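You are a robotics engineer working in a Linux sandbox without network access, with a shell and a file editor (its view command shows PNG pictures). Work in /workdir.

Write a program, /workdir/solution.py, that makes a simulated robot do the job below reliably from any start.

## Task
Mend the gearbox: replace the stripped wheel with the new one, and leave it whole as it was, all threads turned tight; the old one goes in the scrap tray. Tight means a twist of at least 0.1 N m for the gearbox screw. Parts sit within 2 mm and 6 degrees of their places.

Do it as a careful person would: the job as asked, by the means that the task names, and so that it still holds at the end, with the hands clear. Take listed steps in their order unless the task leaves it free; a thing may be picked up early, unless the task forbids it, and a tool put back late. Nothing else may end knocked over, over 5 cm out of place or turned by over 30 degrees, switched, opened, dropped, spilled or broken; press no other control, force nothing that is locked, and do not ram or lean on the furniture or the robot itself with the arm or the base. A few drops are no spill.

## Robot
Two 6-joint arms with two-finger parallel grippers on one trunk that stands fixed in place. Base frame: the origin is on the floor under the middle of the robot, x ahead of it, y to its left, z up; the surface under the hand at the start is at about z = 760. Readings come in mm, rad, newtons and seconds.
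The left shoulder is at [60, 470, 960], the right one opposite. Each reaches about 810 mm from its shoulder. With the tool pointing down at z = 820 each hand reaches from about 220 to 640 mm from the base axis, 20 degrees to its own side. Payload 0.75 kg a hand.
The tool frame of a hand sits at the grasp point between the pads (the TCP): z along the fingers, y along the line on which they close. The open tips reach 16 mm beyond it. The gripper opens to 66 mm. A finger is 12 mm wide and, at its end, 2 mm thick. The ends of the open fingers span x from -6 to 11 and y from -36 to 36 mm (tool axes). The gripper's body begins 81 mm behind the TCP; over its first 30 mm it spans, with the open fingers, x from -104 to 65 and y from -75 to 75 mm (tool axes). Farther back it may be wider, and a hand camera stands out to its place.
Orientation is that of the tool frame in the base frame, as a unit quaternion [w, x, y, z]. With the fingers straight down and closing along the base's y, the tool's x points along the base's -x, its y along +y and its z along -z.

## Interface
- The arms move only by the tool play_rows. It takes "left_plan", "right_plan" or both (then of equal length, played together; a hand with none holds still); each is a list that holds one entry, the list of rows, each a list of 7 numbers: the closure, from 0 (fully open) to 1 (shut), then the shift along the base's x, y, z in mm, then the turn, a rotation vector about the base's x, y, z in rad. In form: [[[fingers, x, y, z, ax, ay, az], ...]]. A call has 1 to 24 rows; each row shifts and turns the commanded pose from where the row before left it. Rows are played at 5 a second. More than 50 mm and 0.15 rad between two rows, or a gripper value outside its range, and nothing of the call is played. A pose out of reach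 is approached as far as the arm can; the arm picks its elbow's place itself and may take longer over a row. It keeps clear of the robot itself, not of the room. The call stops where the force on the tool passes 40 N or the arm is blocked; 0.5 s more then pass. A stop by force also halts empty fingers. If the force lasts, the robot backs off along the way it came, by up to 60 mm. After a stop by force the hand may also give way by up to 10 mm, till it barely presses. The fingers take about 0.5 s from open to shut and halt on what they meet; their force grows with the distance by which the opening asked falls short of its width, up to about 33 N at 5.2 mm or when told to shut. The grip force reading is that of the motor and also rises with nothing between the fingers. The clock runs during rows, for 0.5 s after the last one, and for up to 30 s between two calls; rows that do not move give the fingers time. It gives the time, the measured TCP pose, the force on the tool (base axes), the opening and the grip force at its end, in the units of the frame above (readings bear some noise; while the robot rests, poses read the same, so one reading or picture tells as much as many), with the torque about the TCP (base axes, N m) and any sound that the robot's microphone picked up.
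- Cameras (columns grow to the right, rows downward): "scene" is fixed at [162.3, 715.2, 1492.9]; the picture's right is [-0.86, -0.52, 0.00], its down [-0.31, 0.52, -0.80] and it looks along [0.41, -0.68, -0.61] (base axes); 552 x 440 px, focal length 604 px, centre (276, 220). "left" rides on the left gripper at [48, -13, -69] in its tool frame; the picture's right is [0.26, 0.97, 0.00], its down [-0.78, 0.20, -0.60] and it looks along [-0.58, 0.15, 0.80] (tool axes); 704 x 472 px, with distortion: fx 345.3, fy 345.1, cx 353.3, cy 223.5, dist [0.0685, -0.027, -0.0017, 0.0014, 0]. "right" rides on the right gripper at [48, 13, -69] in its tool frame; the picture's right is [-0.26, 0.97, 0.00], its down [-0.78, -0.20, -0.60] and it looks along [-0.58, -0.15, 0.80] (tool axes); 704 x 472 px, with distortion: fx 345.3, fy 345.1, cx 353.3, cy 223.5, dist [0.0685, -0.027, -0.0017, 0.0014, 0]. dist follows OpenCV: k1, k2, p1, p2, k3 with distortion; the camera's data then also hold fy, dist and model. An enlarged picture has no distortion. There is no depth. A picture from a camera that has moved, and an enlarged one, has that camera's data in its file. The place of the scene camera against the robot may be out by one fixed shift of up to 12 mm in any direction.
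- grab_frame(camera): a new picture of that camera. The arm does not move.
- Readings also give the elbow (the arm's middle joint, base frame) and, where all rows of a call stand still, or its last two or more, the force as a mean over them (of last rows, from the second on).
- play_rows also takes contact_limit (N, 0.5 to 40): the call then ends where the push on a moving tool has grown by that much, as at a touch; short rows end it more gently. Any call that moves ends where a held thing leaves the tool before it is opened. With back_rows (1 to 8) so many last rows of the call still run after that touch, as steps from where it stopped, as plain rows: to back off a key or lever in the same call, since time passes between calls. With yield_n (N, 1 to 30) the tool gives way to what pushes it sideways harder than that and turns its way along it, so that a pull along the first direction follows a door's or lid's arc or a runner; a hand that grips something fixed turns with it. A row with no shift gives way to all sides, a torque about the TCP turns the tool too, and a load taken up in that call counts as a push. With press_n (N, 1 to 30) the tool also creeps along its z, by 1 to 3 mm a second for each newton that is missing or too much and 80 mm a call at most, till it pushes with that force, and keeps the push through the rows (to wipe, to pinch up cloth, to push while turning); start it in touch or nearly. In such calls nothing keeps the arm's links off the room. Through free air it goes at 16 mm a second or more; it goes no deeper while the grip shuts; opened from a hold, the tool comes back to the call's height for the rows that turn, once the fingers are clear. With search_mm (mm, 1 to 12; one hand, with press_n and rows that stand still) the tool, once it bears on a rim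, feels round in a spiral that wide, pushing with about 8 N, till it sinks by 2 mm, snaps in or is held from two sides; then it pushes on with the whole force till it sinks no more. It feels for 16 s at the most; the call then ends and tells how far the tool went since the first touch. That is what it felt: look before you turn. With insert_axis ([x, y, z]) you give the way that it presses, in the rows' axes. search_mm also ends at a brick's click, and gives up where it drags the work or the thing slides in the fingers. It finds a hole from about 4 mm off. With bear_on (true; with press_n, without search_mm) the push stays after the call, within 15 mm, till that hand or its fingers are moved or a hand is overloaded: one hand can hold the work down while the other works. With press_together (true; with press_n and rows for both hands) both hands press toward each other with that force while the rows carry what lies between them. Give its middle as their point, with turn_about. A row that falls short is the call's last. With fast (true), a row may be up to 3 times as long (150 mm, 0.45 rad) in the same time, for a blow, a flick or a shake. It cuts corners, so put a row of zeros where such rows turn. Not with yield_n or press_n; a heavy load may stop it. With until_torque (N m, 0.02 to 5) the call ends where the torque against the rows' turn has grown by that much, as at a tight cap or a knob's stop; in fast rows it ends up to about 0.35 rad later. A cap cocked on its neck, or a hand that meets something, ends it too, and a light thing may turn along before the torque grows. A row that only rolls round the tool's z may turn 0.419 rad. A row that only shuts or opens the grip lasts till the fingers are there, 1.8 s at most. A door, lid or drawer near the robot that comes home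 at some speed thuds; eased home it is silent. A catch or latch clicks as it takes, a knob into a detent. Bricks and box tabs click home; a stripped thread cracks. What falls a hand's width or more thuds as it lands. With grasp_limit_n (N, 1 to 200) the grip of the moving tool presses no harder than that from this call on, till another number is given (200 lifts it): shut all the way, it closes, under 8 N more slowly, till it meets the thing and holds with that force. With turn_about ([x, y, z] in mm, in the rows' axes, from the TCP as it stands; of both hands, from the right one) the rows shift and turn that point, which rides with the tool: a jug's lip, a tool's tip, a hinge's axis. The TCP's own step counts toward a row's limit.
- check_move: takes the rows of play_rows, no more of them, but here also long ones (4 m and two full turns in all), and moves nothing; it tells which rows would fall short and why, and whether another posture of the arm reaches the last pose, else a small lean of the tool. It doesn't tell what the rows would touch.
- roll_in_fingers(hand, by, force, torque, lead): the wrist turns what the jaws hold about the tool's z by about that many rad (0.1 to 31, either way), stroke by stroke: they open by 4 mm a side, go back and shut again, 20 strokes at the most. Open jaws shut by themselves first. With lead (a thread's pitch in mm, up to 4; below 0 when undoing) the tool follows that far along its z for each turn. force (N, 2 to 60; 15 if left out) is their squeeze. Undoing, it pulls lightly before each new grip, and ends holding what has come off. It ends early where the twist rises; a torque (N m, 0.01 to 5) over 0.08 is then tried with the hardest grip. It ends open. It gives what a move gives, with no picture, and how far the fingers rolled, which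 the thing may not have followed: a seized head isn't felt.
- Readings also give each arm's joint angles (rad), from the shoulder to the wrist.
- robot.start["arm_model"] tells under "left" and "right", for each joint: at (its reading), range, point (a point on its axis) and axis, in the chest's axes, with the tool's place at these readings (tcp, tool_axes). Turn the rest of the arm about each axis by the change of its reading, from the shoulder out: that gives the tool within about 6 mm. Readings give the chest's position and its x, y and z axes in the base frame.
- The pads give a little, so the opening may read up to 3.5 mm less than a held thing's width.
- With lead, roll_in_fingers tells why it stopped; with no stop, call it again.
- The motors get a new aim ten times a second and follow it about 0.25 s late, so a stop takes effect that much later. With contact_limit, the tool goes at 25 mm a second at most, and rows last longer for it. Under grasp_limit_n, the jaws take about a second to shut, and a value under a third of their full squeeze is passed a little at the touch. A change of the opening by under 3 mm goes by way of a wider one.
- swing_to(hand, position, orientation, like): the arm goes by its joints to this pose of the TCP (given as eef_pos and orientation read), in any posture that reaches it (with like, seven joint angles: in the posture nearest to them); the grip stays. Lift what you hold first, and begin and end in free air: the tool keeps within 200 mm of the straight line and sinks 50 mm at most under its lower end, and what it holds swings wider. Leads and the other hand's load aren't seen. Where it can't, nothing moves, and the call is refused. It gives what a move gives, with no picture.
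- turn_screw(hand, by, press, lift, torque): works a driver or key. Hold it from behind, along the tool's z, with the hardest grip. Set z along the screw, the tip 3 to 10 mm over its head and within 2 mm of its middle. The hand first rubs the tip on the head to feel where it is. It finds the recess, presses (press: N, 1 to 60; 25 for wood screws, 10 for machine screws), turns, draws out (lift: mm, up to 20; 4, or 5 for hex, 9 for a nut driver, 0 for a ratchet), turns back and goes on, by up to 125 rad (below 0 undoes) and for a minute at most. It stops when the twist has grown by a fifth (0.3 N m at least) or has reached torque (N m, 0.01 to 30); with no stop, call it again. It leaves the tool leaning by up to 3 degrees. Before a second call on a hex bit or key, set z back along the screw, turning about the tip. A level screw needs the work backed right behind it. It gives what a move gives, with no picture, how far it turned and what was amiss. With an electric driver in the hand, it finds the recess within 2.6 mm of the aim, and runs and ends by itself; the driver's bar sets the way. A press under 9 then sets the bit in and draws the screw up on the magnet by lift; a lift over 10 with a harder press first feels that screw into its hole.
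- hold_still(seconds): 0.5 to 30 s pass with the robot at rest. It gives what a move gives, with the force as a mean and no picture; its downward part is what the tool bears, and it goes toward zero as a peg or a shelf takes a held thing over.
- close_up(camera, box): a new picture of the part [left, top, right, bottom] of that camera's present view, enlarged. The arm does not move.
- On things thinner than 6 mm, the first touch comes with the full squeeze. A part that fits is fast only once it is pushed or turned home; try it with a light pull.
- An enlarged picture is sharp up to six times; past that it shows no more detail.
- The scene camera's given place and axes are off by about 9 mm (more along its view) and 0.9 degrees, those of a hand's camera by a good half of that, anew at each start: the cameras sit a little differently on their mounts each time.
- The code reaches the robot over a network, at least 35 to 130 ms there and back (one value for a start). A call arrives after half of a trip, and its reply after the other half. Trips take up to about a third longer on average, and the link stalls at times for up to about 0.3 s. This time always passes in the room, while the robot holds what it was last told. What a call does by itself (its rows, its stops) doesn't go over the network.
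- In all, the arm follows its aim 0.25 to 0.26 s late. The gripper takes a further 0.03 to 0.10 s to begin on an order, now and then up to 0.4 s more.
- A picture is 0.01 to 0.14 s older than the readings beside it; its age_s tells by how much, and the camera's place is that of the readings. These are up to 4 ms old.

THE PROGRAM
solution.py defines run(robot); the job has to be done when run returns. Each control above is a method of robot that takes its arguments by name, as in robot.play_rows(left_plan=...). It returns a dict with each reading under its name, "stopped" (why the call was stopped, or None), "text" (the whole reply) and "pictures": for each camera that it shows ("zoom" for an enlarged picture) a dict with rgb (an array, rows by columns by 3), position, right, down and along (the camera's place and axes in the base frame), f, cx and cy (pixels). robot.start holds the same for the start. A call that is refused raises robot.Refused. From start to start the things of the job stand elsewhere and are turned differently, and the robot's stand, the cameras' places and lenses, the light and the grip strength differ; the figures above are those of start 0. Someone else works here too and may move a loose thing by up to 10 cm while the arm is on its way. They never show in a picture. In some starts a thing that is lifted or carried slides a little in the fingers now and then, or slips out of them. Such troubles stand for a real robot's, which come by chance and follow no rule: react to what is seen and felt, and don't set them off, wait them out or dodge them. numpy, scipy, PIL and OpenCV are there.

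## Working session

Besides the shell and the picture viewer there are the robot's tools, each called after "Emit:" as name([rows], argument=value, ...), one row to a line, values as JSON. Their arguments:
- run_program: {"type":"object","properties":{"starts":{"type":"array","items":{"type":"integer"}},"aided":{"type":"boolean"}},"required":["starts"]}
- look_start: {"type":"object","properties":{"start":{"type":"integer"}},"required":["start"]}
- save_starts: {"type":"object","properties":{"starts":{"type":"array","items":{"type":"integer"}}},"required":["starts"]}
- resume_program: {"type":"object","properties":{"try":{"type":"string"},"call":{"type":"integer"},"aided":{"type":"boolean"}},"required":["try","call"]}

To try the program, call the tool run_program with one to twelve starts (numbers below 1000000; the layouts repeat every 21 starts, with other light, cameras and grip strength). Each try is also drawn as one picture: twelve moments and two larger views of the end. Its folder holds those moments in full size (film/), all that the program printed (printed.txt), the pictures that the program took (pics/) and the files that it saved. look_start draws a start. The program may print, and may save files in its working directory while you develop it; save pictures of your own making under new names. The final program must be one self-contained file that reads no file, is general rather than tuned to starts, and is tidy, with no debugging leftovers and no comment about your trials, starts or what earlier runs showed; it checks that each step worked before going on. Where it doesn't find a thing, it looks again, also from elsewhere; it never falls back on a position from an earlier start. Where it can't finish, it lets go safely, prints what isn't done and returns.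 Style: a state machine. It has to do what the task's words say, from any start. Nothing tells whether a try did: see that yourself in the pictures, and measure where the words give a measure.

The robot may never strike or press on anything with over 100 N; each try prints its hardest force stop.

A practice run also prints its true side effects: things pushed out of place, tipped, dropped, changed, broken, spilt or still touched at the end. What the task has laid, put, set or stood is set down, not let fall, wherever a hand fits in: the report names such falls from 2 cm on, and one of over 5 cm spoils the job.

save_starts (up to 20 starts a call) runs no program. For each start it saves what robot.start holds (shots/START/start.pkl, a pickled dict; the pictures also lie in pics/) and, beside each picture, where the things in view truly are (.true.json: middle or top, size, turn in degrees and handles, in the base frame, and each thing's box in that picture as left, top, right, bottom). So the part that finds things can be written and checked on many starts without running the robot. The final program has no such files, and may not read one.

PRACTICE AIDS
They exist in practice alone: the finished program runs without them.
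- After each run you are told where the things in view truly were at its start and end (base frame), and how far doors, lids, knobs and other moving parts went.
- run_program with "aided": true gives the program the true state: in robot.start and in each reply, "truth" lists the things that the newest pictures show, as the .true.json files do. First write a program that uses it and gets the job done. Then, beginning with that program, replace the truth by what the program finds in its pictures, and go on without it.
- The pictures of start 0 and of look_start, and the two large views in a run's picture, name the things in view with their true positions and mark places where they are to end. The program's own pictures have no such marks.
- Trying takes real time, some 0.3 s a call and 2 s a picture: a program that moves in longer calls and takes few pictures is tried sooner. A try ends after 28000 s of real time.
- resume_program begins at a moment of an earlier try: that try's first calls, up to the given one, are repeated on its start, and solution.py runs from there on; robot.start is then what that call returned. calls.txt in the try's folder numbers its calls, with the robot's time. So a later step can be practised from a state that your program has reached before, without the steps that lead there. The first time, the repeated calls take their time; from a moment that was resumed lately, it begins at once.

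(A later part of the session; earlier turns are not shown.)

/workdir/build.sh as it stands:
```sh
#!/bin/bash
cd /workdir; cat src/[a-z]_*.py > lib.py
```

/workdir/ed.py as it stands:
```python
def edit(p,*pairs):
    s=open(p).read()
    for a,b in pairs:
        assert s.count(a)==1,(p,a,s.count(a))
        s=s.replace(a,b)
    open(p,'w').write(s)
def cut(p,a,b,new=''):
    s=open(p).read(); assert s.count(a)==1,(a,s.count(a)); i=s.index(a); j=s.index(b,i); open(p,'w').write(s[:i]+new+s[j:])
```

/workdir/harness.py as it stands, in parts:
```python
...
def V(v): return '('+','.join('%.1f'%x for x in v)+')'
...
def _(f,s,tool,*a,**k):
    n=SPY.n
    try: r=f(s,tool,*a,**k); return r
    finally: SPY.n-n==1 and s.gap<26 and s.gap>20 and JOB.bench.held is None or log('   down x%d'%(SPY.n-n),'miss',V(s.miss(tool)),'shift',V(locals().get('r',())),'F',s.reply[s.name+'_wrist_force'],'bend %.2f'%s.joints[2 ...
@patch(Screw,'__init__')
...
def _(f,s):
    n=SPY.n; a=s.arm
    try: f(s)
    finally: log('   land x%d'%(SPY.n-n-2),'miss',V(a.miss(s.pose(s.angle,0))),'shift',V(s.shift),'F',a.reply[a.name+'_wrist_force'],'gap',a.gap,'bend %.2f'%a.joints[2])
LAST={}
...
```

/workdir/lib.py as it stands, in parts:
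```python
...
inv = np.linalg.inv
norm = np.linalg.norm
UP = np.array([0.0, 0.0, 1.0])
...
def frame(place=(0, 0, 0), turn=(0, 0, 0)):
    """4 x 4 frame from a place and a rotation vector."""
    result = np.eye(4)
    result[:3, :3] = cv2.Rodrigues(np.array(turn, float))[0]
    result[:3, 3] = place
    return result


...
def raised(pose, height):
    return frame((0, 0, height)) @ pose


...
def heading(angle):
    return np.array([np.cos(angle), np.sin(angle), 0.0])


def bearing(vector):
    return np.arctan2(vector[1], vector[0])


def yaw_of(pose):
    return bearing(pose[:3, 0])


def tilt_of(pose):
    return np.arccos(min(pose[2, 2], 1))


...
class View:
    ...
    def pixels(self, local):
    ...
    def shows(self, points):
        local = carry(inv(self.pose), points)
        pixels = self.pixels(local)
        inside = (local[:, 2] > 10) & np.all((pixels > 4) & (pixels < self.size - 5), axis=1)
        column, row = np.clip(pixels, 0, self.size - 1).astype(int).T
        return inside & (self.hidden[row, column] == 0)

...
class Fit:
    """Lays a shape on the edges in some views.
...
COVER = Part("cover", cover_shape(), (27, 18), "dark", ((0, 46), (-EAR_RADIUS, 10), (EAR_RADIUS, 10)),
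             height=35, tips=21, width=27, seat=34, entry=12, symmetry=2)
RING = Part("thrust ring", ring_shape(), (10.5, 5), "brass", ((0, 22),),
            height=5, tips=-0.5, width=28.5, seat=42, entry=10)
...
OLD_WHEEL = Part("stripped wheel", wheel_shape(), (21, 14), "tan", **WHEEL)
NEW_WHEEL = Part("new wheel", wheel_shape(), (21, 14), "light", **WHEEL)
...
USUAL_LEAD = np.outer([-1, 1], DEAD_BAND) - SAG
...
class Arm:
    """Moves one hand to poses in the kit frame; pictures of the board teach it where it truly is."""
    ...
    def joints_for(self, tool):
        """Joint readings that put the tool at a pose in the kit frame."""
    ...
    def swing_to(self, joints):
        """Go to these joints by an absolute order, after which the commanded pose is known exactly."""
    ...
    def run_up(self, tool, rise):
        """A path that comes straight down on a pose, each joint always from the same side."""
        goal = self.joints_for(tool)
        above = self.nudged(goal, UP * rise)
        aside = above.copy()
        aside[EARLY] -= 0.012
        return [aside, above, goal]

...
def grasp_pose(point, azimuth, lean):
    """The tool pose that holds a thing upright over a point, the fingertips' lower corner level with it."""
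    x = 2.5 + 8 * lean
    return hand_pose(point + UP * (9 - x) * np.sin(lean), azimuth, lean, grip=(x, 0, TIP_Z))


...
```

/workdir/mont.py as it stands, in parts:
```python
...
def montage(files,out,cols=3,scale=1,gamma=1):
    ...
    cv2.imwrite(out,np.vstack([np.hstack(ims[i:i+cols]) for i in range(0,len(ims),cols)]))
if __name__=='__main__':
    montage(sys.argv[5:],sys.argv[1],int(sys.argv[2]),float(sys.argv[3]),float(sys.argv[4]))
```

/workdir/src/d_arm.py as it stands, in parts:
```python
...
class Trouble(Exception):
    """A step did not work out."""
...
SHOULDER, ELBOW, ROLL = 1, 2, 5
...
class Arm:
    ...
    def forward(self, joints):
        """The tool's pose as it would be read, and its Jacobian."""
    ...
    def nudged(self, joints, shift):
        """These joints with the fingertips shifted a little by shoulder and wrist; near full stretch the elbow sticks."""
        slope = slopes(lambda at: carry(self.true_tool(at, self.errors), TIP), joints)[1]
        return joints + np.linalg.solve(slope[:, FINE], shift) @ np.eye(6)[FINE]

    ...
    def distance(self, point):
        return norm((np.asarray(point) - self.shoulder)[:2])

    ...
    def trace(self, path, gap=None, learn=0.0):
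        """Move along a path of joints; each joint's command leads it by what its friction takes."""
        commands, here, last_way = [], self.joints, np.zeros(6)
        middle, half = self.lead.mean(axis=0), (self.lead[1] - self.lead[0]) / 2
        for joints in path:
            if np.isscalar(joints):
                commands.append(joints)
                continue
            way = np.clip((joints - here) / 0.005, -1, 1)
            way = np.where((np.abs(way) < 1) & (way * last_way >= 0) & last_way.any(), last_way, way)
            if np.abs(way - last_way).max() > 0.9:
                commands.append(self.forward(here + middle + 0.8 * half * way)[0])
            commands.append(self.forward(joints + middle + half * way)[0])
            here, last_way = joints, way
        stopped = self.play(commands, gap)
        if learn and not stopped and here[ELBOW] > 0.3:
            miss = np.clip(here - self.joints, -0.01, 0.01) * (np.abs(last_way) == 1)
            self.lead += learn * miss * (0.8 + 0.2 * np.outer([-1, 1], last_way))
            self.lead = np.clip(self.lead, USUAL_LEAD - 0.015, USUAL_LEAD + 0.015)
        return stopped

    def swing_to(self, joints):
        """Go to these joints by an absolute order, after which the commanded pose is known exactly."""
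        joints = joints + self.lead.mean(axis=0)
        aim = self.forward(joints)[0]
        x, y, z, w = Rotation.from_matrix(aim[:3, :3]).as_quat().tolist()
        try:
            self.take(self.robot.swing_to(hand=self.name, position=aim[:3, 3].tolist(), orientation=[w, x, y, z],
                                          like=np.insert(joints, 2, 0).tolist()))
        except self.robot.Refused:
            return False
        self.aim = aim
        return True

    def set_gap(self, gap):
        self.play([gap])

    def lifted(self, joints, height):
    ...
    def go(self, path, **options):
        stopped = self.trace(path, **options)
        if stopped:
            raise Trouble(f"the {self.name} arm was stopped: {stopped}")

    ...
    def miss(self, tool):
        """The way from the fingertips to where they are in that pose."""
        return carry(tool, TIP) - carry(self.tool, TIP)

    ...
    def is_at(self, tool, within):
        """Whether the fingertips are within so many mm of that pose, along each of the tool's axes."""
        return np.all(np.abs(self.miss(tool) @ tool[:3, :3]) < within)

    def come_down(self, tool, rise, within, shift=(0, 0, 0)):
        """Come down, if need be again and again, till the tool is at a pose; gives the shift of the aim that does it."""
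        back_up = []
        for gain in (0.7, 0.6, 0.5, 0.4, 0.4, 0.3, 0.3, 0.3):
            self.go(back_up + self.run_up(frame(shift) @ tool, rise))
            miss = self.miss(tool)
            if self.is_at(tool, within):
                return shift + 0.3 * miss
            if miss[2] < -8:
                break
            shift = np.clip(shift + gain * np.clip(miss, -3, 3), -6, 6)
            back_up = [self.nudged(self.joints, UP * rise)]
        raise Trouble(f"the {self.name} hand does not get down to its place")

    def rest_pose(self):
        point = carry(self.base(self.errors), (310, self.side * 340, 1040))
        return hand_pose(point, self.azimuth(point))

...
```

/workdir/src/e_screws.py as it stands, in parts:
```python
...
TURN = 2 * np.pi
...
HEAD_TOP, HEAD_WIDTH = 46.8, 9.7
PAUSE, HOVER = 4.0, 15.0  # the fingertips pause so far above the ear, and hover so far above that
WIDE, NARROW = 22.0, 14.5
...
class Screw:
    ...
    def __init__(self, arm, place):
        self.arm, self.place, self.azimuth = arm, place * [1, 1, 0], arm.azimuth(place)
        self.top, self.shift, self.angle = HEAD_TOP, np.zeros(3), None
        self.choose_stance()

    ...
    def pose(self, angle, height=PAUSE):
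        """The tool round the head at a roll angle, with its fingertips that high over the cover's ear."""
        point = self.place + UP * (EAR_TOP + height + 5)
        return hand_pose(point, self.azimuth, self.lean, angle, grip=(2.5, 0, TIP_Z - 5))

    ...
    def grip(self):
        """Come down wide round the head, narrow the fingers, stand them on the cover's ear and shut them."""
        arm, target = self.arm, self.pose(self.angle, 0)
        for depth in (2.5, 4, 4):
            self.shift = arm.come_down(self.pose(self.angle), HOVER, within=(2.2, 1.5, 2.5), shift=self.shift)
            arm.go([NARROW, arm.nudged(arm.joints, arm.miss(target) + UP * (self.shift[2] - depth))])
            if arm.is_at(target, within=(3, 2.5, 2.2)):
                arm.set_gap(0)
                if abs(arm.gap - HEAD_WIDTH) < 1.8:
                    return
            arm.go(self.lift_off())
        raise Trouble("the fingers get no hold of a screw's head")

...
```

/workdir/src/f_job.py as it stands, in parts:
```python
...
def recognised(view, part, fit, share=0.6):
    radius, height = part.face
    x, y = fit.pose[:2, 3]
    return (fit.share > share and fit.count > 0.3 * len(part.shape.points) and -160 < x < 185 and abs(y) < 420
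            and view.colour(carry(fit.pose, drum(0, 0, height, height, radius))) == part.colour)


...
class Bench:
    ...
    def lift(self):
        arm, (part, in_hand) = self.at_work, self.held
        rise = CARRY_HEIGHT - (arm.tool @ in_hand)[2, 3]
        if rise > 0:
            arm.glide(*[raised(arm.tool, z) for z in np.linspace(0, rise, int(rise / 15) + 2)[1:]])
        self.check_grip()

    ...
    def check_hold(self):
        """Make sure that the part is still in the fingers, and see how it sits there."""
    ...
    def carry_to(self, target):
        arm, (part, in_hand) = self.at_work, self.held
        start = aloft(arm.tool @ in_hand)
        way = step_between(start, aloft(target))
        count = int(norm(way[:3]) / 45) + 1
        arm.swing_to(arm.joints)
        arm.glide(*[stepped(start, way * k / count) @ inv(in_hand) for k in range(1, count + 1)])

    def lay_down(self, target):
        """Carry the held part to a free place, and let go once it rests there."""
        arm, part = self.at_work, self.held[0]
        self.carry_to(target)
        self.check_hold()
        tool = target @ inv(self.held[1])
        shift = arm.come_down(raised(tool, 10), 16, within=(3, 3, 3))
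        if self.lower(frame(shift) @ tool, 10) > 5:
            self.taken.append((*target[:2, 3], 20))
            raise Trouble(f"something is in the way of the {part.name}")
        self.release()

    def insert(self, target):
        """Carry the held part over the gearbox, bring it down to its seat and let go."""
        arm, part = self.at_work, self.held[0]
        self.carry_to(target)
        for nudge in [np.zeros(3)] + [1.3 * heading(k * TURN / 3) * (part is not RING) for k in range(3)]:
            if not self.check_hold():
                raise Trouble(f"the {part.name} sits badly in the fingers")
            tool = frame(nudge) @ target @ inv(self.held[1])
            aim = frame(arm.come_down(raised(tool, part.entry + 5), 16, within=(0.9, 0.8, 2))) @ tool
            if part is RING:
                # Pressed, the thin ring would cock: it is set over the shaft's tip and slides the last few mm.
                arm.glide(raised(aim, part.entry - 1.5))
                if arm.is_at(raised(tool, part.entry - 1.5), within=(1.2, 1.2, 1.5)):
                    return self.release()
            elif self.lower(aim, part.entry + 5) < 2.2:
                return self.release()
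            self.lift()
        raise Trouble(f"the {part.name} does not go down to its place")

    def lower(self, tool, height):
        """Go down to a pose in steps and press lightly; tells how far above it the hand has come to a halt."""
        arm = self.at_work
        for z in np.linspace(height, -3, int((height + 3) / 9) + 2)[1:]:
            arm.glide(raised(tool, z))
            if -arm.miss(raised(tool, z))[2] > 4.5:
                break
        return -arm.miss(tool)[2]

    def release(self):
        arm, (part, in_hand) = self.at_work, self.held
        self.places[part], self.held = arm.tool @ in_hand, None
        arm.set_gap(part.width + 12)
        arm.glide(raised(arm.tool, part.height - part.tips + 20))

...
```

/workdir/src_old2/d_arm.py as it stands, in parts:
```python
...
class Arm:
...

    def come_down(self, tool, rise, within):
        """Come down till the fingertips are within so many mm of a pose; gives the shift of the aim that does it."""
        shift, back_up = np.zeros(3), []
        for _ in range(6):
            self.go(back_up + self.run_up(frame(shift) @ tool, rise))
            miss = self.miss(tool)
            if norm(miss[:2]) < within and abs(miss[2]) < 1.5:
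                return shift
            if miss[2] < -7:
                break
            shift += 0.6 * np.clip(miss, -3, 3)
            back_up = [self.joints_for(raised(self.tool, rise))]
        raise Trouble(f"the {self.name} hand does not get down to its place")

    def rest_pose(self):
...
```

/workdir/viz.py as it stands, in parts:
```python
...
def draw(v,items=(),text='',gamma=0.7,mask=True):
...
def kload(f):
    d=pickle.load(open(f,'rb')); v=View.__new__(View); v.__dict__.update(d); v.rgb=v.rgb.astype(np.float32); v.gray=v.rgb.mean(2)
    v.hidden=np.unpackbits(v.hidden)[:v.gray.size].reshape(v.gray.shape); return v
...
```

View /workdir/v/m.png

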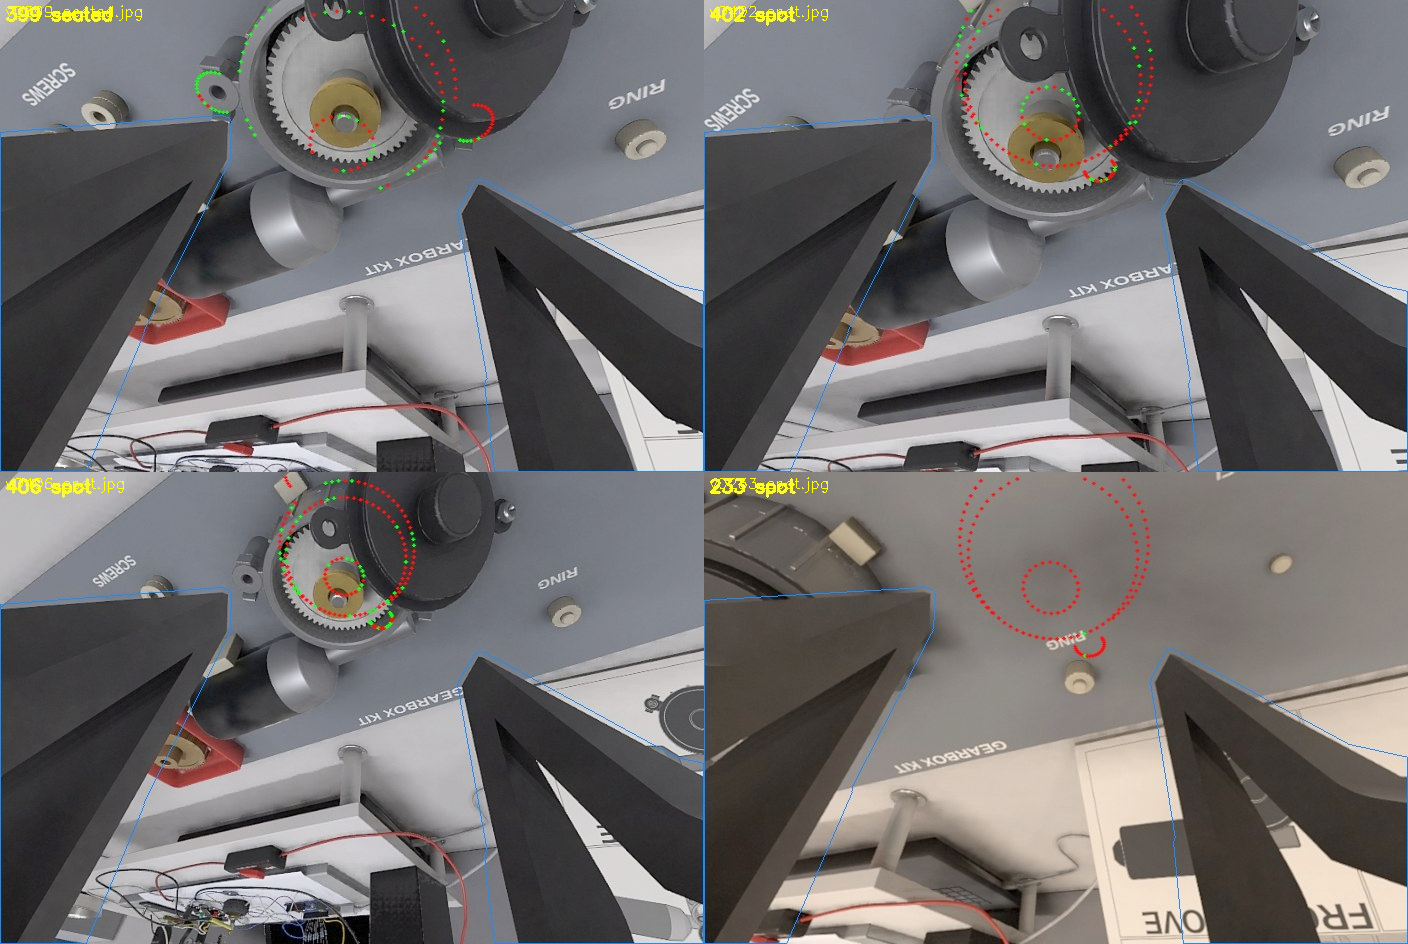

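```bash
cd /workdir; rm -rf src_old4; cp -r src src_old4; python3 - <<'E'
from ed import *
edit('src/d_arm.py',
("""            return False
        self.aim = aim
        return True
""","""            return
        self.aim = aim
        if self.reply["stopped"]:
            self.aim = self.forward(self.joints + self.lead.mean(axis=0))[0]
            raise Trouble(f"the {self.name} arm was stopped: {self.reply['stopped']}")
"""),
("for gain in (0.7, 0.6, 0.5, 0.4, 0.4, 0.3, 0.3, 0.3):","for gain in (0.7, 0.5, 0.4, 0.3) + (0.25,) * 8:"),
("""    def rest_pose(self):""","""    def edge_to(self, tool, press=0.0):
        \"\"\"The joints for a short last way to a pose; the shoulder goes on by so many mm, to bear on what is there.\"\"\"
        joints = self.nudged(self.joints, self.miss(tool))
        joints[SHOULDER] += press / self.distance(tool[:3, 3])
        return joints

    def rest_pose(self):"""))
edit('src/e_screws.py',
("for depth in (2.5, 4, 4):","for depth in (2.5, 4, 4, 4, 4):"),
("within=(2.2, 1.5, 2.5), shift","within=(2.2, 1.8, 3.2), shift"),
("arm.go([NARROW, arm.nudged(arm.joints, arm.miss(target) + UP * (self.shift[2] - depth))])","arm.go([NARROW, arm.edge_to(target, press=depth - self.shift[2])])"),
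("within=(3, 2.5, 2.2))","within=(3, 2.5, 2.2 + 4 * self.lean))"))
cut('src/f_job.py',"    def insert(self, target):","    def lower(self",'''    def insert(self, target):
        """Carry the held part over the gearbox, bring it down to its seat and let go."""
        arm, part = self.at_work, self.held[0]
        self.carry_to(target)
        for nudge in [np.zeros(3)] * 2 + [1.3 * heading(k * TURN / 3) * (part is not RING) for k in range(3)]:
            if not self.check_hold():
                raise Trouble(f"the {part.name} sits badly in the fingers")
            tool = frame(nudge) @ target @ inv(self.held[1])
            aim = frame(arm.come_down(raised(tool, part.entry + 5), 16, within=(1.2, 1.0, 2.5))) @ tool
            if part is RING:
                # Pressed, the thin ring would cock: it is set over the shaft's tip and slides the last few mm.
                on_tip = raised(tool, part.entry - 2)
                arm.go([arm.edge_to(on_tip)])
                if arm.miss(on_tip)[2] < -2:
                    arm.go([arm.edge_to(on_tip, press=1)])
                if arm.is_at(on_tip, within=(1.7, 1.4, 2.5)):
                    return self.release()
            elif self.lower(aim, part.entry + 5) < 2.2:
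                return self.release()
            self.lift()
        raise Trouble(f"the {part.name} does not go down to its place")

''')
edit('src/f_job.py',("if self.lower(frame(shift) @ tool, 10) > 5:","if self.lower(frame(shift) @ tool, 10) > 7:"))
E
./build.sh; grep -n 'lowered' runs/042_*/dev.txt | awk '{print $4}' | sort -n | tr '\n' ' '; grep -B8 -A3 'in the way' runs/042_start38/dev.txt | cut -c1-170
```

```text
-5.5 -5.2 -5.1 -5.0 -4.2 -3.6 -3.5 -3.4 -3.2 -3.0 -2.8 -2.8 -2.6 -2.6 -2.4 -2.4 -2.3 -2.3 -2.2 -2.2 -2.1 -2.1 -1.9 -1.9 -1.8 -1.6 -1.4 -1.4 -1.0 -1.0 -0.6 -0.6 -0.6 -0.6 -0.5 -0.5 -0.5 -0.5 -0.5 -0.4 -0.4 -0.4 -0.4 -0.3 -0.2 -0.2 -0.1 -0.1 0.1 0.2 0.3 0.4 0.4 0.4 0.5 0.7 1.0 1.0 1.6 1.6 2.1 2.2 2.4 2.4 3.2 3.2 3.5 3.6 3.8 5.3 21.3 32.6 33.1 [265 433]   housing (-1.5,-2.2,0.0 y55.7 t0.0) n146 s0.80 dev2.2
[265 433]   seated thrust ring True (-1.4,-2.1,42.3 y55.7 t0.2) n73 s0.85 dev0.4 brass T(-1,-2,42 y-90 t0)
[265 433]   pick thrust ring (-1.5,-2.2,42.0 y55.7 t0.0) lean 10.0
[268 438]    down x1 miss (1.7,-1.2,0.4) shift (0.5,-0.3,0.1) F [-0.4, -0.6, 3.7] bend 1.66
[270 440]   picked gap 28.7 F [0.5, -0.6, -5.4]
[273 442]   hold thrust ring True gap 28.7 (-65.2,87.3,81.2 y55.7 t0.2) n55 s0.81 dev0.3 step (0.2,0.0,-0.7,-0.0,0.2,0.0) T(-66,88,81 y-90 t0)
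[275 446]    down x2 miss (0.1,1.4,-1.6) shift (0.2,-0.3,-2.6) F [0.4, -0.7, 3.4] bend 2.17
[277 448]   lowered 5.3 (-65.7,86.5,2.7 y55.7 t0.3) F [-5.0, 7.2, 18.6] gap 28.7
[277 448] take off the thrust ring: something is in the way of the thrust ring
[281 452]   hold thrust ring True gap 28.7 (55.2,104.2,78.9 y55.7 t0.3) n54 s0.79 dev0.1 step (-0.1,0.0,0.1,-0.0,-0.0,0.0) T(55,104,79 y-90 t0)
[282 454]    down x1 miss (-0.1,0.0,-1.8) shift (-0.0,0.0,-0.5) F [0.1, -0.4, 3.2] bend 1.84
[284 456]   lowered 3.2 (55.3,99.2,2.7 y55.6 t0.3) F [-4.7, 3.8, 13.7] gap 28.7
```

```bash
cd /workdir; grep -h 'lowered' runs/042_*/dev.txt runs/040_*/dev.txt | sed -E 's/.*lowered (\S+) \(([-0-9.]+),([-0-9.]+),([-0-9.]+) .*F \[.*, ([-0-9.]+)\] gap (\S+)/\1 \2 \3 \4 \5 \6/' | awk '{k=($2*$2+$3*$3<100)?"in":"out"; g=($6<24.5)?"wheel":($6<27.9?"cover":"ring"); a[k" "g]=a[k" "g]" "$4"/"$5} END{for(k in a) print k, a[k]}'; grep -B4 -A6 -E 'lowered (21|32|33)' runs/042_*/dev.txt | cut -c6-190 | head -50
```

```text
out ring  1.9/8.3 -0.0/6.5 -0.0/7.6 -0.1/9.3 0.4/6.5 1.0/8.9 0.0/6.4 -0.4/7.4 -0.3/5.2 -0.2/7.6 0.5/2.1 2.1/8.8 0.2/6.6 3.1/11.1 3.8/21.8 3.4/15.3 2.0/11.0 2.6/12.7 2.7/18.6 2.7/13.7 1.5/7.3 2.4/7.1 -0.5/4.6 -0.2/6.4 2.2/7.2 0.5/15.8 0.7/19.6 2.0/10.2 2.1/11.0 1.5/9.0 2.5/13.3 2.3/12.7 1.3/11.0
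out cover  -0.6/7.6 -0.6/5.2 0.2/3.8 -0.7/10.7 -0.4/9.5 0.0/10.4 -0.2/10.0 0.1/7.1 -0.5/12.0 -0.5/9.7 -0.5/5.7 -0.0/6.3 -0.7/8.4 -0.1/7.0 0.0/8.6 -0.6/9.2 -0.2/8.4 -0.1/5.9 -0.1/12.3 -0.5/10.8 -0.5/5.7
in cover  37.3/9.5 34.1/5.1 37.0/11.4 37.4/10.3 34.1/7.7 36.2/9.2 33.8/9.1 34.1/8.5 34.6/6.7 38.2/4.8 34.2/9.2 34.2/7.4 37.2/10.4 34.1/7.5 34.0/9.8
out wheel  3.4/6.0 3.6/2.8 3.6/7.1 6.5/1.7 4.5/3.5 4.1/2.5 4.1/2.0 3.4/3.6 3.7/4.1 3.8/4.3 3.5/4.9 4.5/2.2 3.9/3.3 4.7/2.4 3.4/10.9 3.8/2.0 4.4/5.6 3.0/6.5 2.9/10.5 3.6/6.4 3.5/2.6
in wheel  41.3/16.4 50.7/10.1 13.7/3.5 13.6/3.2 17.9/2.7 14.0/7.8 13.8/6.8 13.8/8.0 13.8/7.8 13.6/7.3 13.7/9.3 49.4/11.4 14.0/7.3 14.9/0.8 13.7/3.6 14.4/3.2 13.7/6.9 14.0/10.3 13.7/4.9 13.8/7.4 13.7/8.5 13.9/7.5 13.6/9.3
042_start22/dev.txt-[280 486]    down x1 miss (-1.4,-0.3,0.5) shift (-0.4,-0.1,0.1) F [2.1, -1.3, 2.8] bend 1.66
042_start22/dev.txt-[282 489]   picked gap 22.7 F [-0.2, 0.1, -6.4]
042_start22/dev.txt-[285 492]   hold new wheel True gap 22.7 (-2.2,1.3,70.1 y55.4 t0.5) n69 s0.86 dev0.3 step (-0.4,0.1,0.4,0.2,-0.4,-0.2) T(-2,1,70 y115 t1)
042_start22/dev.txt-[293 509]    down x8 miss (0.4,-0.5,0.3) shift (0.2,-3.2,6.0) F [-3.8, 5.4, 0.4] bend 0.71
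042_start22/dev.txt:[297 514]   lowered 21.3 (2.3,-1.3,41.3 y55.3 t0.2) F [2.5, -2.4, 16.4] gap 23.0
042_start22/dev.txt-[299 515]   hold new wheel True gap 23.0 (-0.7,2.0,64.6 y55.3 t7.2) n45 s0.96 dev1.1 step (0.4,-0.0,0.2,0.0,6.4,-0.0) T(0,1,60 y118 t7)
042_start22/dev.txt-[302 522]    down x3 miss (-0.7,0.6,0.6) shift (0.1,-2.1,4.1) F [1.6, -1.3, 2.3] bend 0.95
042_start22/dev.txt:[304 524]   lowered 32.6 (3.0,-1.9,50.7 y55.4 t0.2) F [-0.1, -0.1, 10.1] gap 23.0
042_start22/dev.txt-[306 525]   hold new wheel True gap 22.9 (1.0,-0.2,65.0 y55.5 t4.7) n46 s0.92 dev0.7 step (0.2,0.0,0.1,0.3,3.8,-0.3) T(1,-1,62 y119 t5)
042_start22/dev.txt-[311 536]    down x5 miss (-0.7,0.3,0.3) shift (-0.6,-1.7,4.8) F [2.3, -1.5, 2.3] bend 1.08
042_start22/dev.txt-[317 542]   lowered -5.1 (0.2,0.8,13.7 y55.3 t0.0) F [2.6, -2.4, 3.5] gap 22.9
042_start22/dev.txt-[317 542]   release new wheel (0.2,0.8,13.7 y55.3 t0.0)
042_start22/dev.txt-[323 548]    board left True n77 s1.00 dev0.3 innov (0.0,-0.0,-0.2) resid (0.0,-0.0,-0.2)
042_start22/dev.txt-[323 548]   housing (-0.0,1.0,0.0 y55.2 t0.0) n122 s0.77 dev0.7

042_start38/dev.txt-[335 523]    down x2 miss (-0.6,0.5,0.7) shift (1.4,-0.9,-0.4) F [-0.6, 1.6, 3.1] bend 2.13
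042_start38/dev.txt-[337 526]   picked gap 23.2 F [1.1, 0.5, -5.7]
042_start38/dev.txt-[340 528]   hold new wheel True gap 23.2 (-7.4,-1.3,75.4 y56.2 t0.7) n82 s0.94 dev0.3 step (-0.3,0.1,0.4,0.2,0.2,-0.1) T(-8,-2,75 y118 t1)
042_start38/dev.txt-[342 533]    down x2 miss (-0.0,-0.7,1.4) shift (2.1,-1.4,2.4) F [-0.2, 2.8, 2.4] bend 1.62
042_start38/dev.txt:[344 535]   lowered 33.1 (-0.5,-3.1,49.4 y56.5 t0.2) F [-0.5, 0.5, 11.4] gap 23.2
042_start38/dev.txt-[346 536]   hold new wheel True gap 23.2 (-1.7,-1.4,72.3 y56.5 t2.2) n62 s0.90 dev0.4 step (0.1,0.0,0.0,0.1,2.1,-0.1) T(-2,-2,71 y119 t2)
042_start38/dev.txt-[353 551]    down x7 miss (-0.4,-0.4,-1.1) shift (2.5,-1.5,3.0) F [1.2, -1.0, 1.9] bend 1.65
042_start38/dev.txt-[359 557]   lowered -3.0 (-0.9,-2.5,14.0 y56.4 t0.7) F [-2.8, 1.2, 7.3] gap 23.2
042_start38/dev.txt-[359 557]   release new wheel (-0.9,-2.5,14.0 y56.4 t0.7)
042_start38/dev.txt-[365 563]    board left True n100 s0.97 dev0.7 innov (-0.2,0.1,-0.3) resid (-0.1,0.1,-0.3)
042_start38/dev.txt-[365 563]   housing (-1.4,-2.0,0.0 y56.2 t0.0) n131 s0.79 dev0.6
```

```bash
cd /workdir; grep -B3 -A7 -E 'lowered .*,3[678]\.[0-9] y' runs/042_*/dev.txt | grep -E 'lowered|release|seated|down x' | cut -c6-170 | head -40; cat > solution.py <<'E'
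import sys; sys.path.insert(0,'/workdir')
from lib import *
def run(robot):
    np.set_printoptions(precision=1,suppress=True,linewidth=250)
    a=Arm(robot,'left'); b=Arm(robot,'right')
    b.swing_to(b.joints_for(b.rest_pose()))
    for dist,lean in ((646,21),(540,10)):
        az=-0.93; p=a.shoulder*[1,1,0]+heading(az)*dist+UP*885
        tool=grasp_pose(p,az,np.radians(lean)); a.swing_to(a.joints_for(raised(tool,30))); a.swing_to(a.joints)
        R=frame(turn=UP*az)[:3,:3]
        print('posture',a.joints*1e3)
        for mode in 'SL':
            a.lead=USUAL_LEAD.copy(); shift=np.zeros(3); A=[];B=[];C=[]
            for k in range(14):
                a.go([a.nudged(a.joints,UP*26)]+a.run_up(frame(shift)@tool,16),learn=0.4*(mode=='L')); m=a.miss(tool); A.append(m@R)
                if mode=='S': shift=shift+0.4*m
                low=raised(tool,-7); a.go([a.edge_to(low,-shift[2])]); B.append(a.miss(low)@R)
                low=raised(tool,-15); a.go([a.edge_to(low,-shift[2])]); C.append(a.miss(low)@R)
            print(mode,'shift',shift@R,'lead',(a.lead-USUAL_LEAD)[1]*1e3,'first',np.array(A[:3]).ravel())
            for v in (A,B,C): v=np.array(v[3:]); print('  mean',v.mean(0),'sd',v.std(0),'max',np.abs(v).max(0))
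E
```

```text
042_start22/dev.txt-[526 851]    down x7 miss (0.1,0.9,-0.7) shift (0.1,-1.1,2.8) F [1.6, -1.2, 2.4] bend 0.73
042_start22/dev.txt:[529 854]   lowered 0.5 (0.6,0.8,37.3 y55.1 t0.2) F [4.2, -6.5, 9.5] gap 26.8
042_start22/dev.txt-[529 854]   release cover (0.6,0.8,37.3 y55.1 t0.2)
042_start22/dev.txt-[535 860]   seated cover True (-0.3,1.5,34.1 y54.4 t0.4) n108 s0.79 dev0.7 dark T(0,1,34 y-125 t0)
042_start30/dev.txt-[447 708]    down x6 miss (0.6,0.1,0.1) shift (0.6,-1.2,3.5) F [-1.0, 1.8, 1.9] bend 1.21
042_start30/dev.txt:[450 711]   lowered -0.5 (-0.2,0.3,37.0 y56.1 t0.3) F [1.1, -1.3, 11.4] gap 26.2
042_start30/dev.txt-[450 711]   release cover (-0.2,0.3,37.0 y56.1 t0.3)
042_start30/dev.txt-[456 716]   seated cover True (-1.0,1.1,33.9 y55.3 t0.7) n100 s0.79 dev1.5 dark T(-1,1,34 y-124 t0)
042_start31/dev.txt-[416 657]    down x4 miss (0.1,-0.6,-0.3) shift (0.6,-2.0,2.5) F [1.3, -0.8, 1.9] bend 1.20
042_start31/dev.txt:[419 660]   lowered 1.0 (1.5,-1.2,37.4 y54.9 t0.1) F [-8.7, 8.5, 10.3] gap 26.5
042_start31/dev.txt-[419 660]   release cover (1.5,-1.2,37.4 y54.9 t0.1)
042_start31/dev.txt-[425 666]   seated cover True (0.6,-0.8,34.2 y54.1 t0.3) n128 s0.77 dev0.9 dark T(1,-1,34 y-125 t0)
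042_start34/dev.txt-[410 710]    down x2 miss (0.8,0.3,0.4) shift (0.9,-0.7,1.6) F [0.7, 2.0, 2.0] bend 1.21
042_start34/dev.txt:[413 713]   lowered 0.7 (1.0,0.4,36.2 y54.9 t0.2) F [-4.7, 5.7, 9.2] gap 26.5
042_start34/dev.txt-[413 713]   release cover (1.0,0.4,36.2 y54.9 t0.2)
042_start34/dev.txt-[419 719]   seated cover True (0.5,0.7,34.7 y54.5 t0.6) n96 s0.74 dev0.8 dark T(1,0,34 y-126 t0)
042_start48/dev.txt-[464 754]    down x7 miss (0.4,0.2,-0.6) shift (0.4,-2.4,4.0) F [-3.9, 4.8, 1.8] bend 0.73
042_start48/dev.txt:[467 757]   lowered 0.2 (0.4,1.7,38.2 y55.1 t0.1) F [-11.2, 14.7, 4.8] gap 26.7
042_start48/dev.txt-[467 757]   release cover (0.4,1.7,38.2 y55.1 t0.1)
042_start48/dev.txt-[473 763]   seated cover True (-0.4,3.0,33.8 y54.5 t0.1) n116 s0.82 dev0.9 dark T(0,3,34 y-125 t0)
```

Emit:
run_program(starts=[22,48], aided=true)

```text
start 22: the program ran to its end; ended at 242 s after 173 calls; force stops 0; side effects: none; picture: runs/045_start22/film.png
truly, at the start (base frame, mm): wheel middle [407.0, 101.0, 786.0], turned 125.0 degrees; gearbox cover middle [405.0, -60.0, 824.0], turned -125.0 degrees; gearbox screw middle [437.0, -15.0, 812.0], turned -90.0 degrees; gearbox screw middle [374.0, -105.0, 812.0], turned -90.0 degrees; scrap top [500.0, -330.0, 776.0], turned -90.0 degrees; yellow stubby screwdriver middle [375.0, -311.0, 820.0], turned 96.0 degrees; spare wiper motor middle [423.0, -119.0, 802.0], turned -90.0 degrees; gearbox kit board middle [445.0, -80.0, 784.0], turned -90.0 degrees; scrap tray middle [500.0, -330.0, 785.0], turned -90.0 degrees; red motor switch middle [638.0, -311.0, 878.0], turned to 12.0 degrees (shut -12.0, open 12.0); black switch box middle [638.0, -310.0, 865.0], turned -90.0 degrees; red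 battery lead middle [693.0, -150.0, 880.0]; red supply lead middle [650.0, -450.0, 861.0]
truly, at the end (base frame, mm): wheel middle [407.0, 101.0, 786.0], turned 125.0 degrees; gearbox cover middle [405.0, -60.0, 824.0], turned -125.0 degrees; gearbox screw middle [437.0, -15.0, 812.0], turned -90.0 degrees; gearbox screw middle [374.0, -105.0, 812.0], turned -90.0 degrees; scrap top [500.0, -330.0, 776.0], turned -90.0 degrees; gearbox kit board middle [445.0, -80.0, 784.0], turned -90.0 degrees; spare wiper motor middle [423.0, -119.0, 802.0], turned -90.0 degrees; yellow stubby screwdriver middle [375.0, -311.0, 820.0], turned 96.0 degrees; scrap tray middle [500.0, -330.0, 785.0], turned -90.0 degrees; red battery lead middle [693.0, -150.0, 880.0]; red motor switch middle [638.0, -311.0, 878.0], turned to 12.0 degrees (shut -12.0, open 12.0); black switch box middle [638.0, -310.0, 865.0], turned -90.0 degrees; red supply lead middle [650.0, -450.0, 861.0]; gearbox leaflet middle [743.0, 229.0, 893.0], turned -85.0 degrees; red crocodile clip middle [758.0, -178.0, 963.0], turned -85.0 degrees; black test lead middle [669.0, -544.0, 871.0]
truly, parts that move: red motor switch turns from -12 (shut) to 12 (open) degrees: 12 at the start, 12 to 12 on the way, 12 at the end
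posture [ 930.7  916.2  567.1    0.2 1297.     3.3]
S shift [ 1.7 -1.3  6.6] lead [0. 0. 0. 0. 0. 0.] first [ 0.8 -0.4  4.1  1.4 -0.3  4.6  0.4  0.4  1.6]
  mean [ 0.2 -0.3  0.6] sd [1.2 0.6 1.8] max [1.9 1.2 2.8]
  mean [-0.3 -0.1 -4.7] sd [0.7 0.5 2.7] max [1.4 1.2 9.2]
  mean [ 0.  -0.1 -1.6] sd [1.  0.4 2.1] max [1.5 0.6 5.1]
L shift [0. 0. 0.] lead [  1.6 -13.5   4.4  -2.7  -4.2  -0.1] first [ 1.2  0.5  3.2  0.3 -0.9  2.3  0.  -0.5  1.5]
  mean [ 0.2 -0.   1.1] sd [0.8 0.6 2.1] max [1.6 1.5 5.6]
  mean [-0.3 -0.2 -0.4] sd [0.8 0.3 1.8] max [1.6 0.6 3.2]
  mean [-0.  -0.4  0. ] sd [1.  0.3 2.2] max [1.9 0.9 3.1]
posture [ 929.2  572.8 1175.3   -3.2 1211.    -0.3]
S shift [ 1.2 -1.4  3.4] lead [0. 0. 0. 0. 0. 0.] first [ 0.6 -1.5  1.9  0.7  0.2  1.3  1.  -0.1  1.7]
  mean [ 0.1 -0.2  0.3] sd [0.8 0.6 0.9] max [1.4 1.8 1.9]
  mean [-0.6 -0.1 -1.7] sd [0.8 0.3 1.3] max [2.1 0.5 4.2]
  mean [-0.9 -0.3 -1.8] sd [0.8 0.3 0.9] max [2.2 0.8 3.3]
L shift [0. 0. 0.] lead [ 1.2 -2.4 -7.3 -0.8  0.1 -0.8] first [ 1.3 -0.7  5.   0.4 -1.5  1.   1.8  0.3  1.8]
  mean [0.2 0.1 0.1] sd [0.9 0.5 1.3] max [2.  1.2 2.6]
  mean [-0.6 -0.2 -0.5] sd [0.9 0.4 1.2] max [2.3 0.9 2.2]
  mean [-0.4 -0.4 -0.4] sd [0.4 0.4 1.1] max [1.  1.1 2.4]

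start 48: the program ran to its end; ended at 237 s after 173 calls; force stops 0; side effects: none; picture: runs/045_start48/film.png
truly, at the start (base frame, mm): wheel middle [448.0, 145.0, 786.0], turned -11.0 degrees; gearbox cover middle [455.0, -60.0, 824.0], turned -125.0 degrees; gearbox screw middle [487.0, -15.0, 812.0], turned -90.0 degrees; gearbox screw middle [424.0, -105.0, 812.0], turned -90.0 degrees; scrap top [550.0, -330.0, 776.0], turned -90.0 degrees; yellow stubby screwdriver middle [425.0, -311.0, 820.0], turned 96.0 degrees; spare wiper motor middle [473.0, -119.0, 802.0], turned -90.0 degrees; gearbox kit board middle [495.0, -80.0, 784.0], turned -90.0 degrees; scrap tray middle [550.0, -330.0, 785.0], turned -90.0 degrees; red motor switch middle [688.0, -311.0, 878.0], turned to 12.0 degrees (shut -12.0, open 12.0); black switch box middle [688.0, -310.0, 865.0], turned -90.0 degrees; red battery lead middle [743.0, -150.0, 880.0]
truly, at the end (base frame, mm): wheel middle [448.0, 145.0, 786.0], turned -11.0 degrees; gearbox cover middle [455.0, -60.0, 824.0], turned -125.0 degrees; gearbox screw middle [424.0, -105.0, 812.0], turned -90.0 degrees; scrap top [550.0, -330.0, 776.0], turned -90.0 degrees; gearbox kit board middle [495.0, -80.0, 784.0], turned -90.0 degrees; spare wiper motor middle [473.0, -119.0, 802.0], turned -90.0 degrees; yellow stubby screwdriver middle [425.0, -311.0, 820.0], turned 96.0 degrees; scrap tray middle [550.0, -330.0, 785.0], turned -90.0 degrees; red battery lead middle [743.0, -150.0, 880.0]; gearbox leaflet middle [751.0, 216.0, 893.0], turned -87.0 degrees; red motor switch middle [688.0, -311.0, 878.0], turned to 12.0 degrees (shut -12.0, open 12.0); black switch box middle [688.0, -310.0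, 865.0], turned -90.0 degrees; red supply lead middle [700.0, -450.0, 861.0]
truly, parts that move: red motor switch turns from -12 (shut) to 12 (open) degrees: 12 at the start, 12 to 12 on the way, 12 at the end
posture [ 932.5  916.1  572.3    3.2 1292.3   -1.7]
S shift [2.4 0.7 6.7] lead [0. 0. 0. 0. 0. 0.] first [ 3.4 -0.2  8.8  0.6 -0.   2.1  0.9 -0.1  0.9]
  mean [0.1 0.2 0.5] sd [0.9 0.6 2.1] max [2.1 1.2 4.3]
  mean [ 0.   0.2 -2.9] sd [1.  0.4 2.8] max [2.5 0.7 9.9]
  mean [ 0.2 -0.1 -1.5] sd [0.9 0.4 2. ] max [1.6 0.6 5. ]
L shift [0. 0. 0.] lead [ -0.5   2.5 -15.    0.    2.5   0.8] first [ 2.5  0.6  6.4  0.6 -0.9  0.8  0.8  0.3  2. ]
  mean [0.6 0.1 1. ] sd [0.9 0.7 2.2] max [2.1 1.3 5.4]
  mean [-0.7 -0.  -0.7] sd [0.5 0.4 1.4] max [1.3 0.9 3. ]
  mean [-0.2  0.1  0. ] sd [1.  0.5 1.9] max [1.7 1.3 3.1]
posture [ 929.9  583.2 1151.7   -0.  1224.6   -1.9]
S shift [1.3 0.  3. ] lead [0. 0. 0. 0. 0. 0.] first [1.2 1.  2.2 0.9 0.1 1.3 2.1 0.3 2.4]
  mean [-0.1 -0.1  0.2] sd [0.8 0.6 0.9] max [1.3 1.  1.5]
  mean [-0.9  0.2 -2. ] sd [0.7 0.4 0.9] max [1.8 1.1 3.2]
  mean [-0.9 -0.4 -2. ] sd [0.4 0.4 0.6] max [1.8 0.8 3.3]
L shift [0. 0. 0.] lead [  1.3   0.1 -11.    0.    5.4   3.5] first [ 1.2 -0.5  2.2  0.5 -1.2  1.9  0.4 -0.   1. ]
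  mean [0.1 0.1 0.3] sd [0.6 0.7 0.8] max [1.3 1.8 1.9]
  mean [ 0.2 -0.1  0.7] sd [0.6 0.4 0.9] max [1.2 0.7 2.1]
  mean [0.2 0.1 0.9] sd [0.6 0.3 0.8] max [1.3 0.6 2. ]
```

```bash
cd /workdir; python3 - <<'E'
from ed import *
cut('src/d_arm.py',"    def come_down(self","    def edge_to(",'''    def come_down(self, tool, rise, within):
        """Come down, if need be again and again, till the tool is at a pose; each time the joints' leads improve."""
        back_up, lead = [], self.lead.copy()
        for _ in range(12):
            self.go(back_up + self.run_up(tool, rise), learn=0.4)
            if self.is_at(tool, within):
                return
            if self.miss(tool)[2] < -9:
                break
            back_up = [self.nudged(self.joints, UP * rise)]
        self.lead = lead
        raise Trouble(f"the {self.name} hand does not get down to its place")

''')
edit('src/d_arm.py',("USUAL_LEAD - 0.015, USUAL_LEAD + 0.015","USUAL_LEAD - 0.02, USUAL_LEAD + 0.02"))
edit('src/e_screws.py',
("self.top, self.shift, self.angle = HEAD_TOP, np.zeros(3), None","self.top, self.angle = HEAD_TOP, None"),
("self.shift = arm.come_down(self.pose(self.angle), HOVER, within=(2.2, 1.8, 3.2), shift=self.shift)","arm.come_down(self.pose(self.angle), HOVER, within=(2.2, 1.8, 3.2))"),
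("press=depth - self.shift[2]","press=depth"))
edit('src/f_job.py',
("""        shift = arm.come_down(raised(tool, 10), 16, within=(3, 3, 3))
        if self.lower(frame(shift) @ tool, 10) > 7:""","""        arm.come_down(raised(tool, 10), 16, within=(3, 3, 3.5))
        if self.lower(tool, 10) > 5.5:"""),
("aim = frame(arm.come_down(raised(tool, part.entry + 5), 16, within=(1.2, 1.0, 2.5))) @ tool","arm.come_down(raised(tool, part.entry + 5), 16, within=(1.2, 1.0, 2.5))"),
("elif self.lower(aim, part.entry + 5) < 2.2:","elif self.lower(tool, part.entry + 5) < 4.5:"),
("for k in range(1, count + 1)])","for k in range(1, count + 1)], learn=0.6)"))
cut('src/f_job.py',"    def lower(self","    def release(",'''    def lower(self, tool, height):
        """Go down to a pose in steps and press lightly; tells how far above it the hand has come to a halt."""
        arm = self.at_work
        for z in np.linspace(height, -3, int((height + 3) / 9) + 2)[1:]:
            step = raised(tool, max(z, 0))
            arm.go([arm.edge_to(step, press=max(-z, 0))])
            if arm.miss(step)[2] < -5:
                break
        return -arm.miss(tool)[2]

''')
edit('harness.py',("'shift',V(locals().get('r',()))","'lead',V((s.lead-USUAL_LEAD)[1]*1e3)"),("'shift',V(s.shift)","'shift',V((a.lead-USUAL_LEAD)[1,1:3]*1e3)"))
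E
./build.sh
cat > m15.py <<'E'
from viz import *
import sys,time
def edge_field(view):
    image=cv2.GaussianBlur(view.rgb,None,1.0)
    gx, gy = (cv2.Sobel(image, -1, k, 1 - k, scale=1 / 8) / (image + 20) for k in (1, 0))
    power = (gx * gx + gy * gy).mean(axis=2) + 0.015 ** 2
    valid=view.hidden==0
    return np.dstack([valid * (gx * gx - gy * gy).mean(axis=2) / power, valid * (2 * gx * gy).mean(axis=2) / power]).astype(np.float32)
def agreement(view,field,shape,poses):
    local=inv(view.pose)@poses; k=max(len(shape.points)//40,1)
    def px(points): return view.pixels((points[::k]@local[:,:3,:3].transpose(0,2,1)+local[:,None,:3,3]).reshape(-1,3))
    a=px(shape.points); d=px(shape.points+0.1*shape.along)-a; d/=norm(d,axis=1)[:,None]+1e-9
    c,r=np.clip(a.round(),0,view.size-1).astype(int).T; f=field[r,c]
    return ((d[:,1]**2-d[:,0]**2)*f[:,0]-2*d[:,0]*d[:,1]*f[:,1]).reshape(len(poses),-1).mean(1)
def poses_of(p):
    T=np.tile(np.eye(4),(len(p),1,1)); T[:,:3,3]=p[:,:3]
    T[:,:3,:3]=(Rotation.from_rotvec(p[:,3:]*[1,1,0])*Rotation.from_rotvec(p[:,3:]*[0,0,1])).as_matrix(); return T
def slanted(view,part,centre,half,N=60000):
    rnd=np.random.default_rng(0); field=edge_field(view); field[[0,-1]]=0; field[:,[0,-1]]=0
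    R=np.abs(part.shape.points[:,1]).max()
    p=rnd.uniform(-1,1,(N,6))*[half,half,0,.9,.9,np.pi]; p[:,:2]+=centre[:2]
    p[:,2]=R*np.sin(norm(p[:,3:5],axis=1))+rnd.uniform(-15,45,N)
    p=p[view.shows(p[:,:3])]
    for blur,keep in ((6,600),(4,300),(3,150),(2,60)):
        s=agreement(view,cv2.GaussianBlur(field,None,blur),part.shape,poses_of(p)); o=np.argsort(-s)[:keep]; best=p[o]; sb=s[o]
        p=np.repeat(best,12000//keep,axis=0); p=p+rnd.normal(size=p.shape)*np.array([.5,.5,.8,.02,.02,.05])*blur
    out=[]
    for q,x in zip(best,sb):
        if all(norm((q-o)*[1,1,.5,40,40,0])>8 for o,_ in out): out.append((q,x))
    return out[:8]
if __name__=='__main__':
  ims=[]
  for f in sys.argv[2:]:
    v=kload(f); part={'c':COVER,'r':RING,'o':OLD_WHEEL,'n':NEW_WHEEL}[sys.argv[1]]; t=time.time()
    c=slanted(v,part,v.guess[:3,3],130); t1=time.time()-t
    fits=[Fit([v],part.shape,poses_of(q[None])[0]@frame(turn=UP*y),[3,3,5,.12,.12,.15],reaches=(10,6)) for q,_ in c for y in (np.arange(6)*np.pi/6 if part is COVER else [0])]
    b=max(fits,key=lambda f:f.score)
    print(f[-14:],'%.1f %.1f'%(t1,time.time()-t),c[0][0],'%.2f'%c[0][1],len(c),'|',b.pose[:3,3],'tilt %.0f dir %.0f yaw %.0f'%(np.degrees(tilt_of(b.pose)),np.degrees(bearing(b.pose[:3,2])),np.degrees(yaw_of(b.pose))),b.count,'%.2f'%b.share,recognised(v,part,b))
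    ims.append(draw(v,[(part.shape,b.pose)],f[-14:]))
  montage(ims,'v/m.png',3,0.7)
E
python3 m15.py c runs/042_start37/k04{02,06,09,12,15,18,21,24,29}_spot.pkl
```

```text
k0402_spot.pkl 2.2 3.3 [ 102.18 -117.96   73.29   -0.01    0.42   -3.18] 0.85 7 | [ 105.19 -129.46   72.91] tilt 23 dir -3 yaw 86 55 0.98 False
k0406_spot.pkl 2.6 3.2 [ 124.29 -128.99   83.73   -0.05    0.6    -2.85] 0.75 4 | [ 133.35 -132.8    82.92] tilt 32 dir 0 yaw 7 39 0.91 False
k0409_spot.pkl 2.2 3.0 [221.96 -29.03  56.16   0.86   0.    -2.81] 0.67 6 | [226.56 -37.86  48.35] tilt 49 dir -89 yaw -169 44 0.75 False
k0412_spot.pkl 2.4 3.2 [-6.92 50.59 24.51 -0.67 -0.31 -1.97] 0.56 5 | [-9.47 51.19 28.34] tilt 45 dir 112 yaw -126 77 0.94 True
k0415_spot.pkl 2.6 3.3 [  73.48 -194.62   13.61    0.91   -0.03    2.02] 0.61 5 | [  76.47 -183.     83.74] tilt 34 dir -0 yaw 85 55 0.95 False
k0418_spot.pkl 2.5 3.1 [  93.02 -194.67    9.96    1.     -0.1     1.66] 0.70 4 | [  95.13 -200.12    8.12] tilt 58 dir -90 yaw 147 35 0.80 False
k0421_spot.pkl 2.4 3.5 [150.75 187.9   21.74   0.09   0.67   0.53] 0.68 8 | [141.18 156.73  13.53] tilt 42 dir -0 yaw -119 60 1.00 False
k0424_spot.pkl 2.1 3.0 [171.92 184.45  11.15   0.1    0.87  -2.51] 0.68 8 | [162.48 183.79  22.41] tilt 50 dir -7 yaw 65 56 0.93 False
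k0429_spot.pkl 2.0 3.1 [ 128.7  -270.11   13.41    0.02    0.92   -2.62] 0.67 8 | [ 185.83 -255.05   64.69] tilt 36 dir 0 yaw 121 60 1.00 False
```

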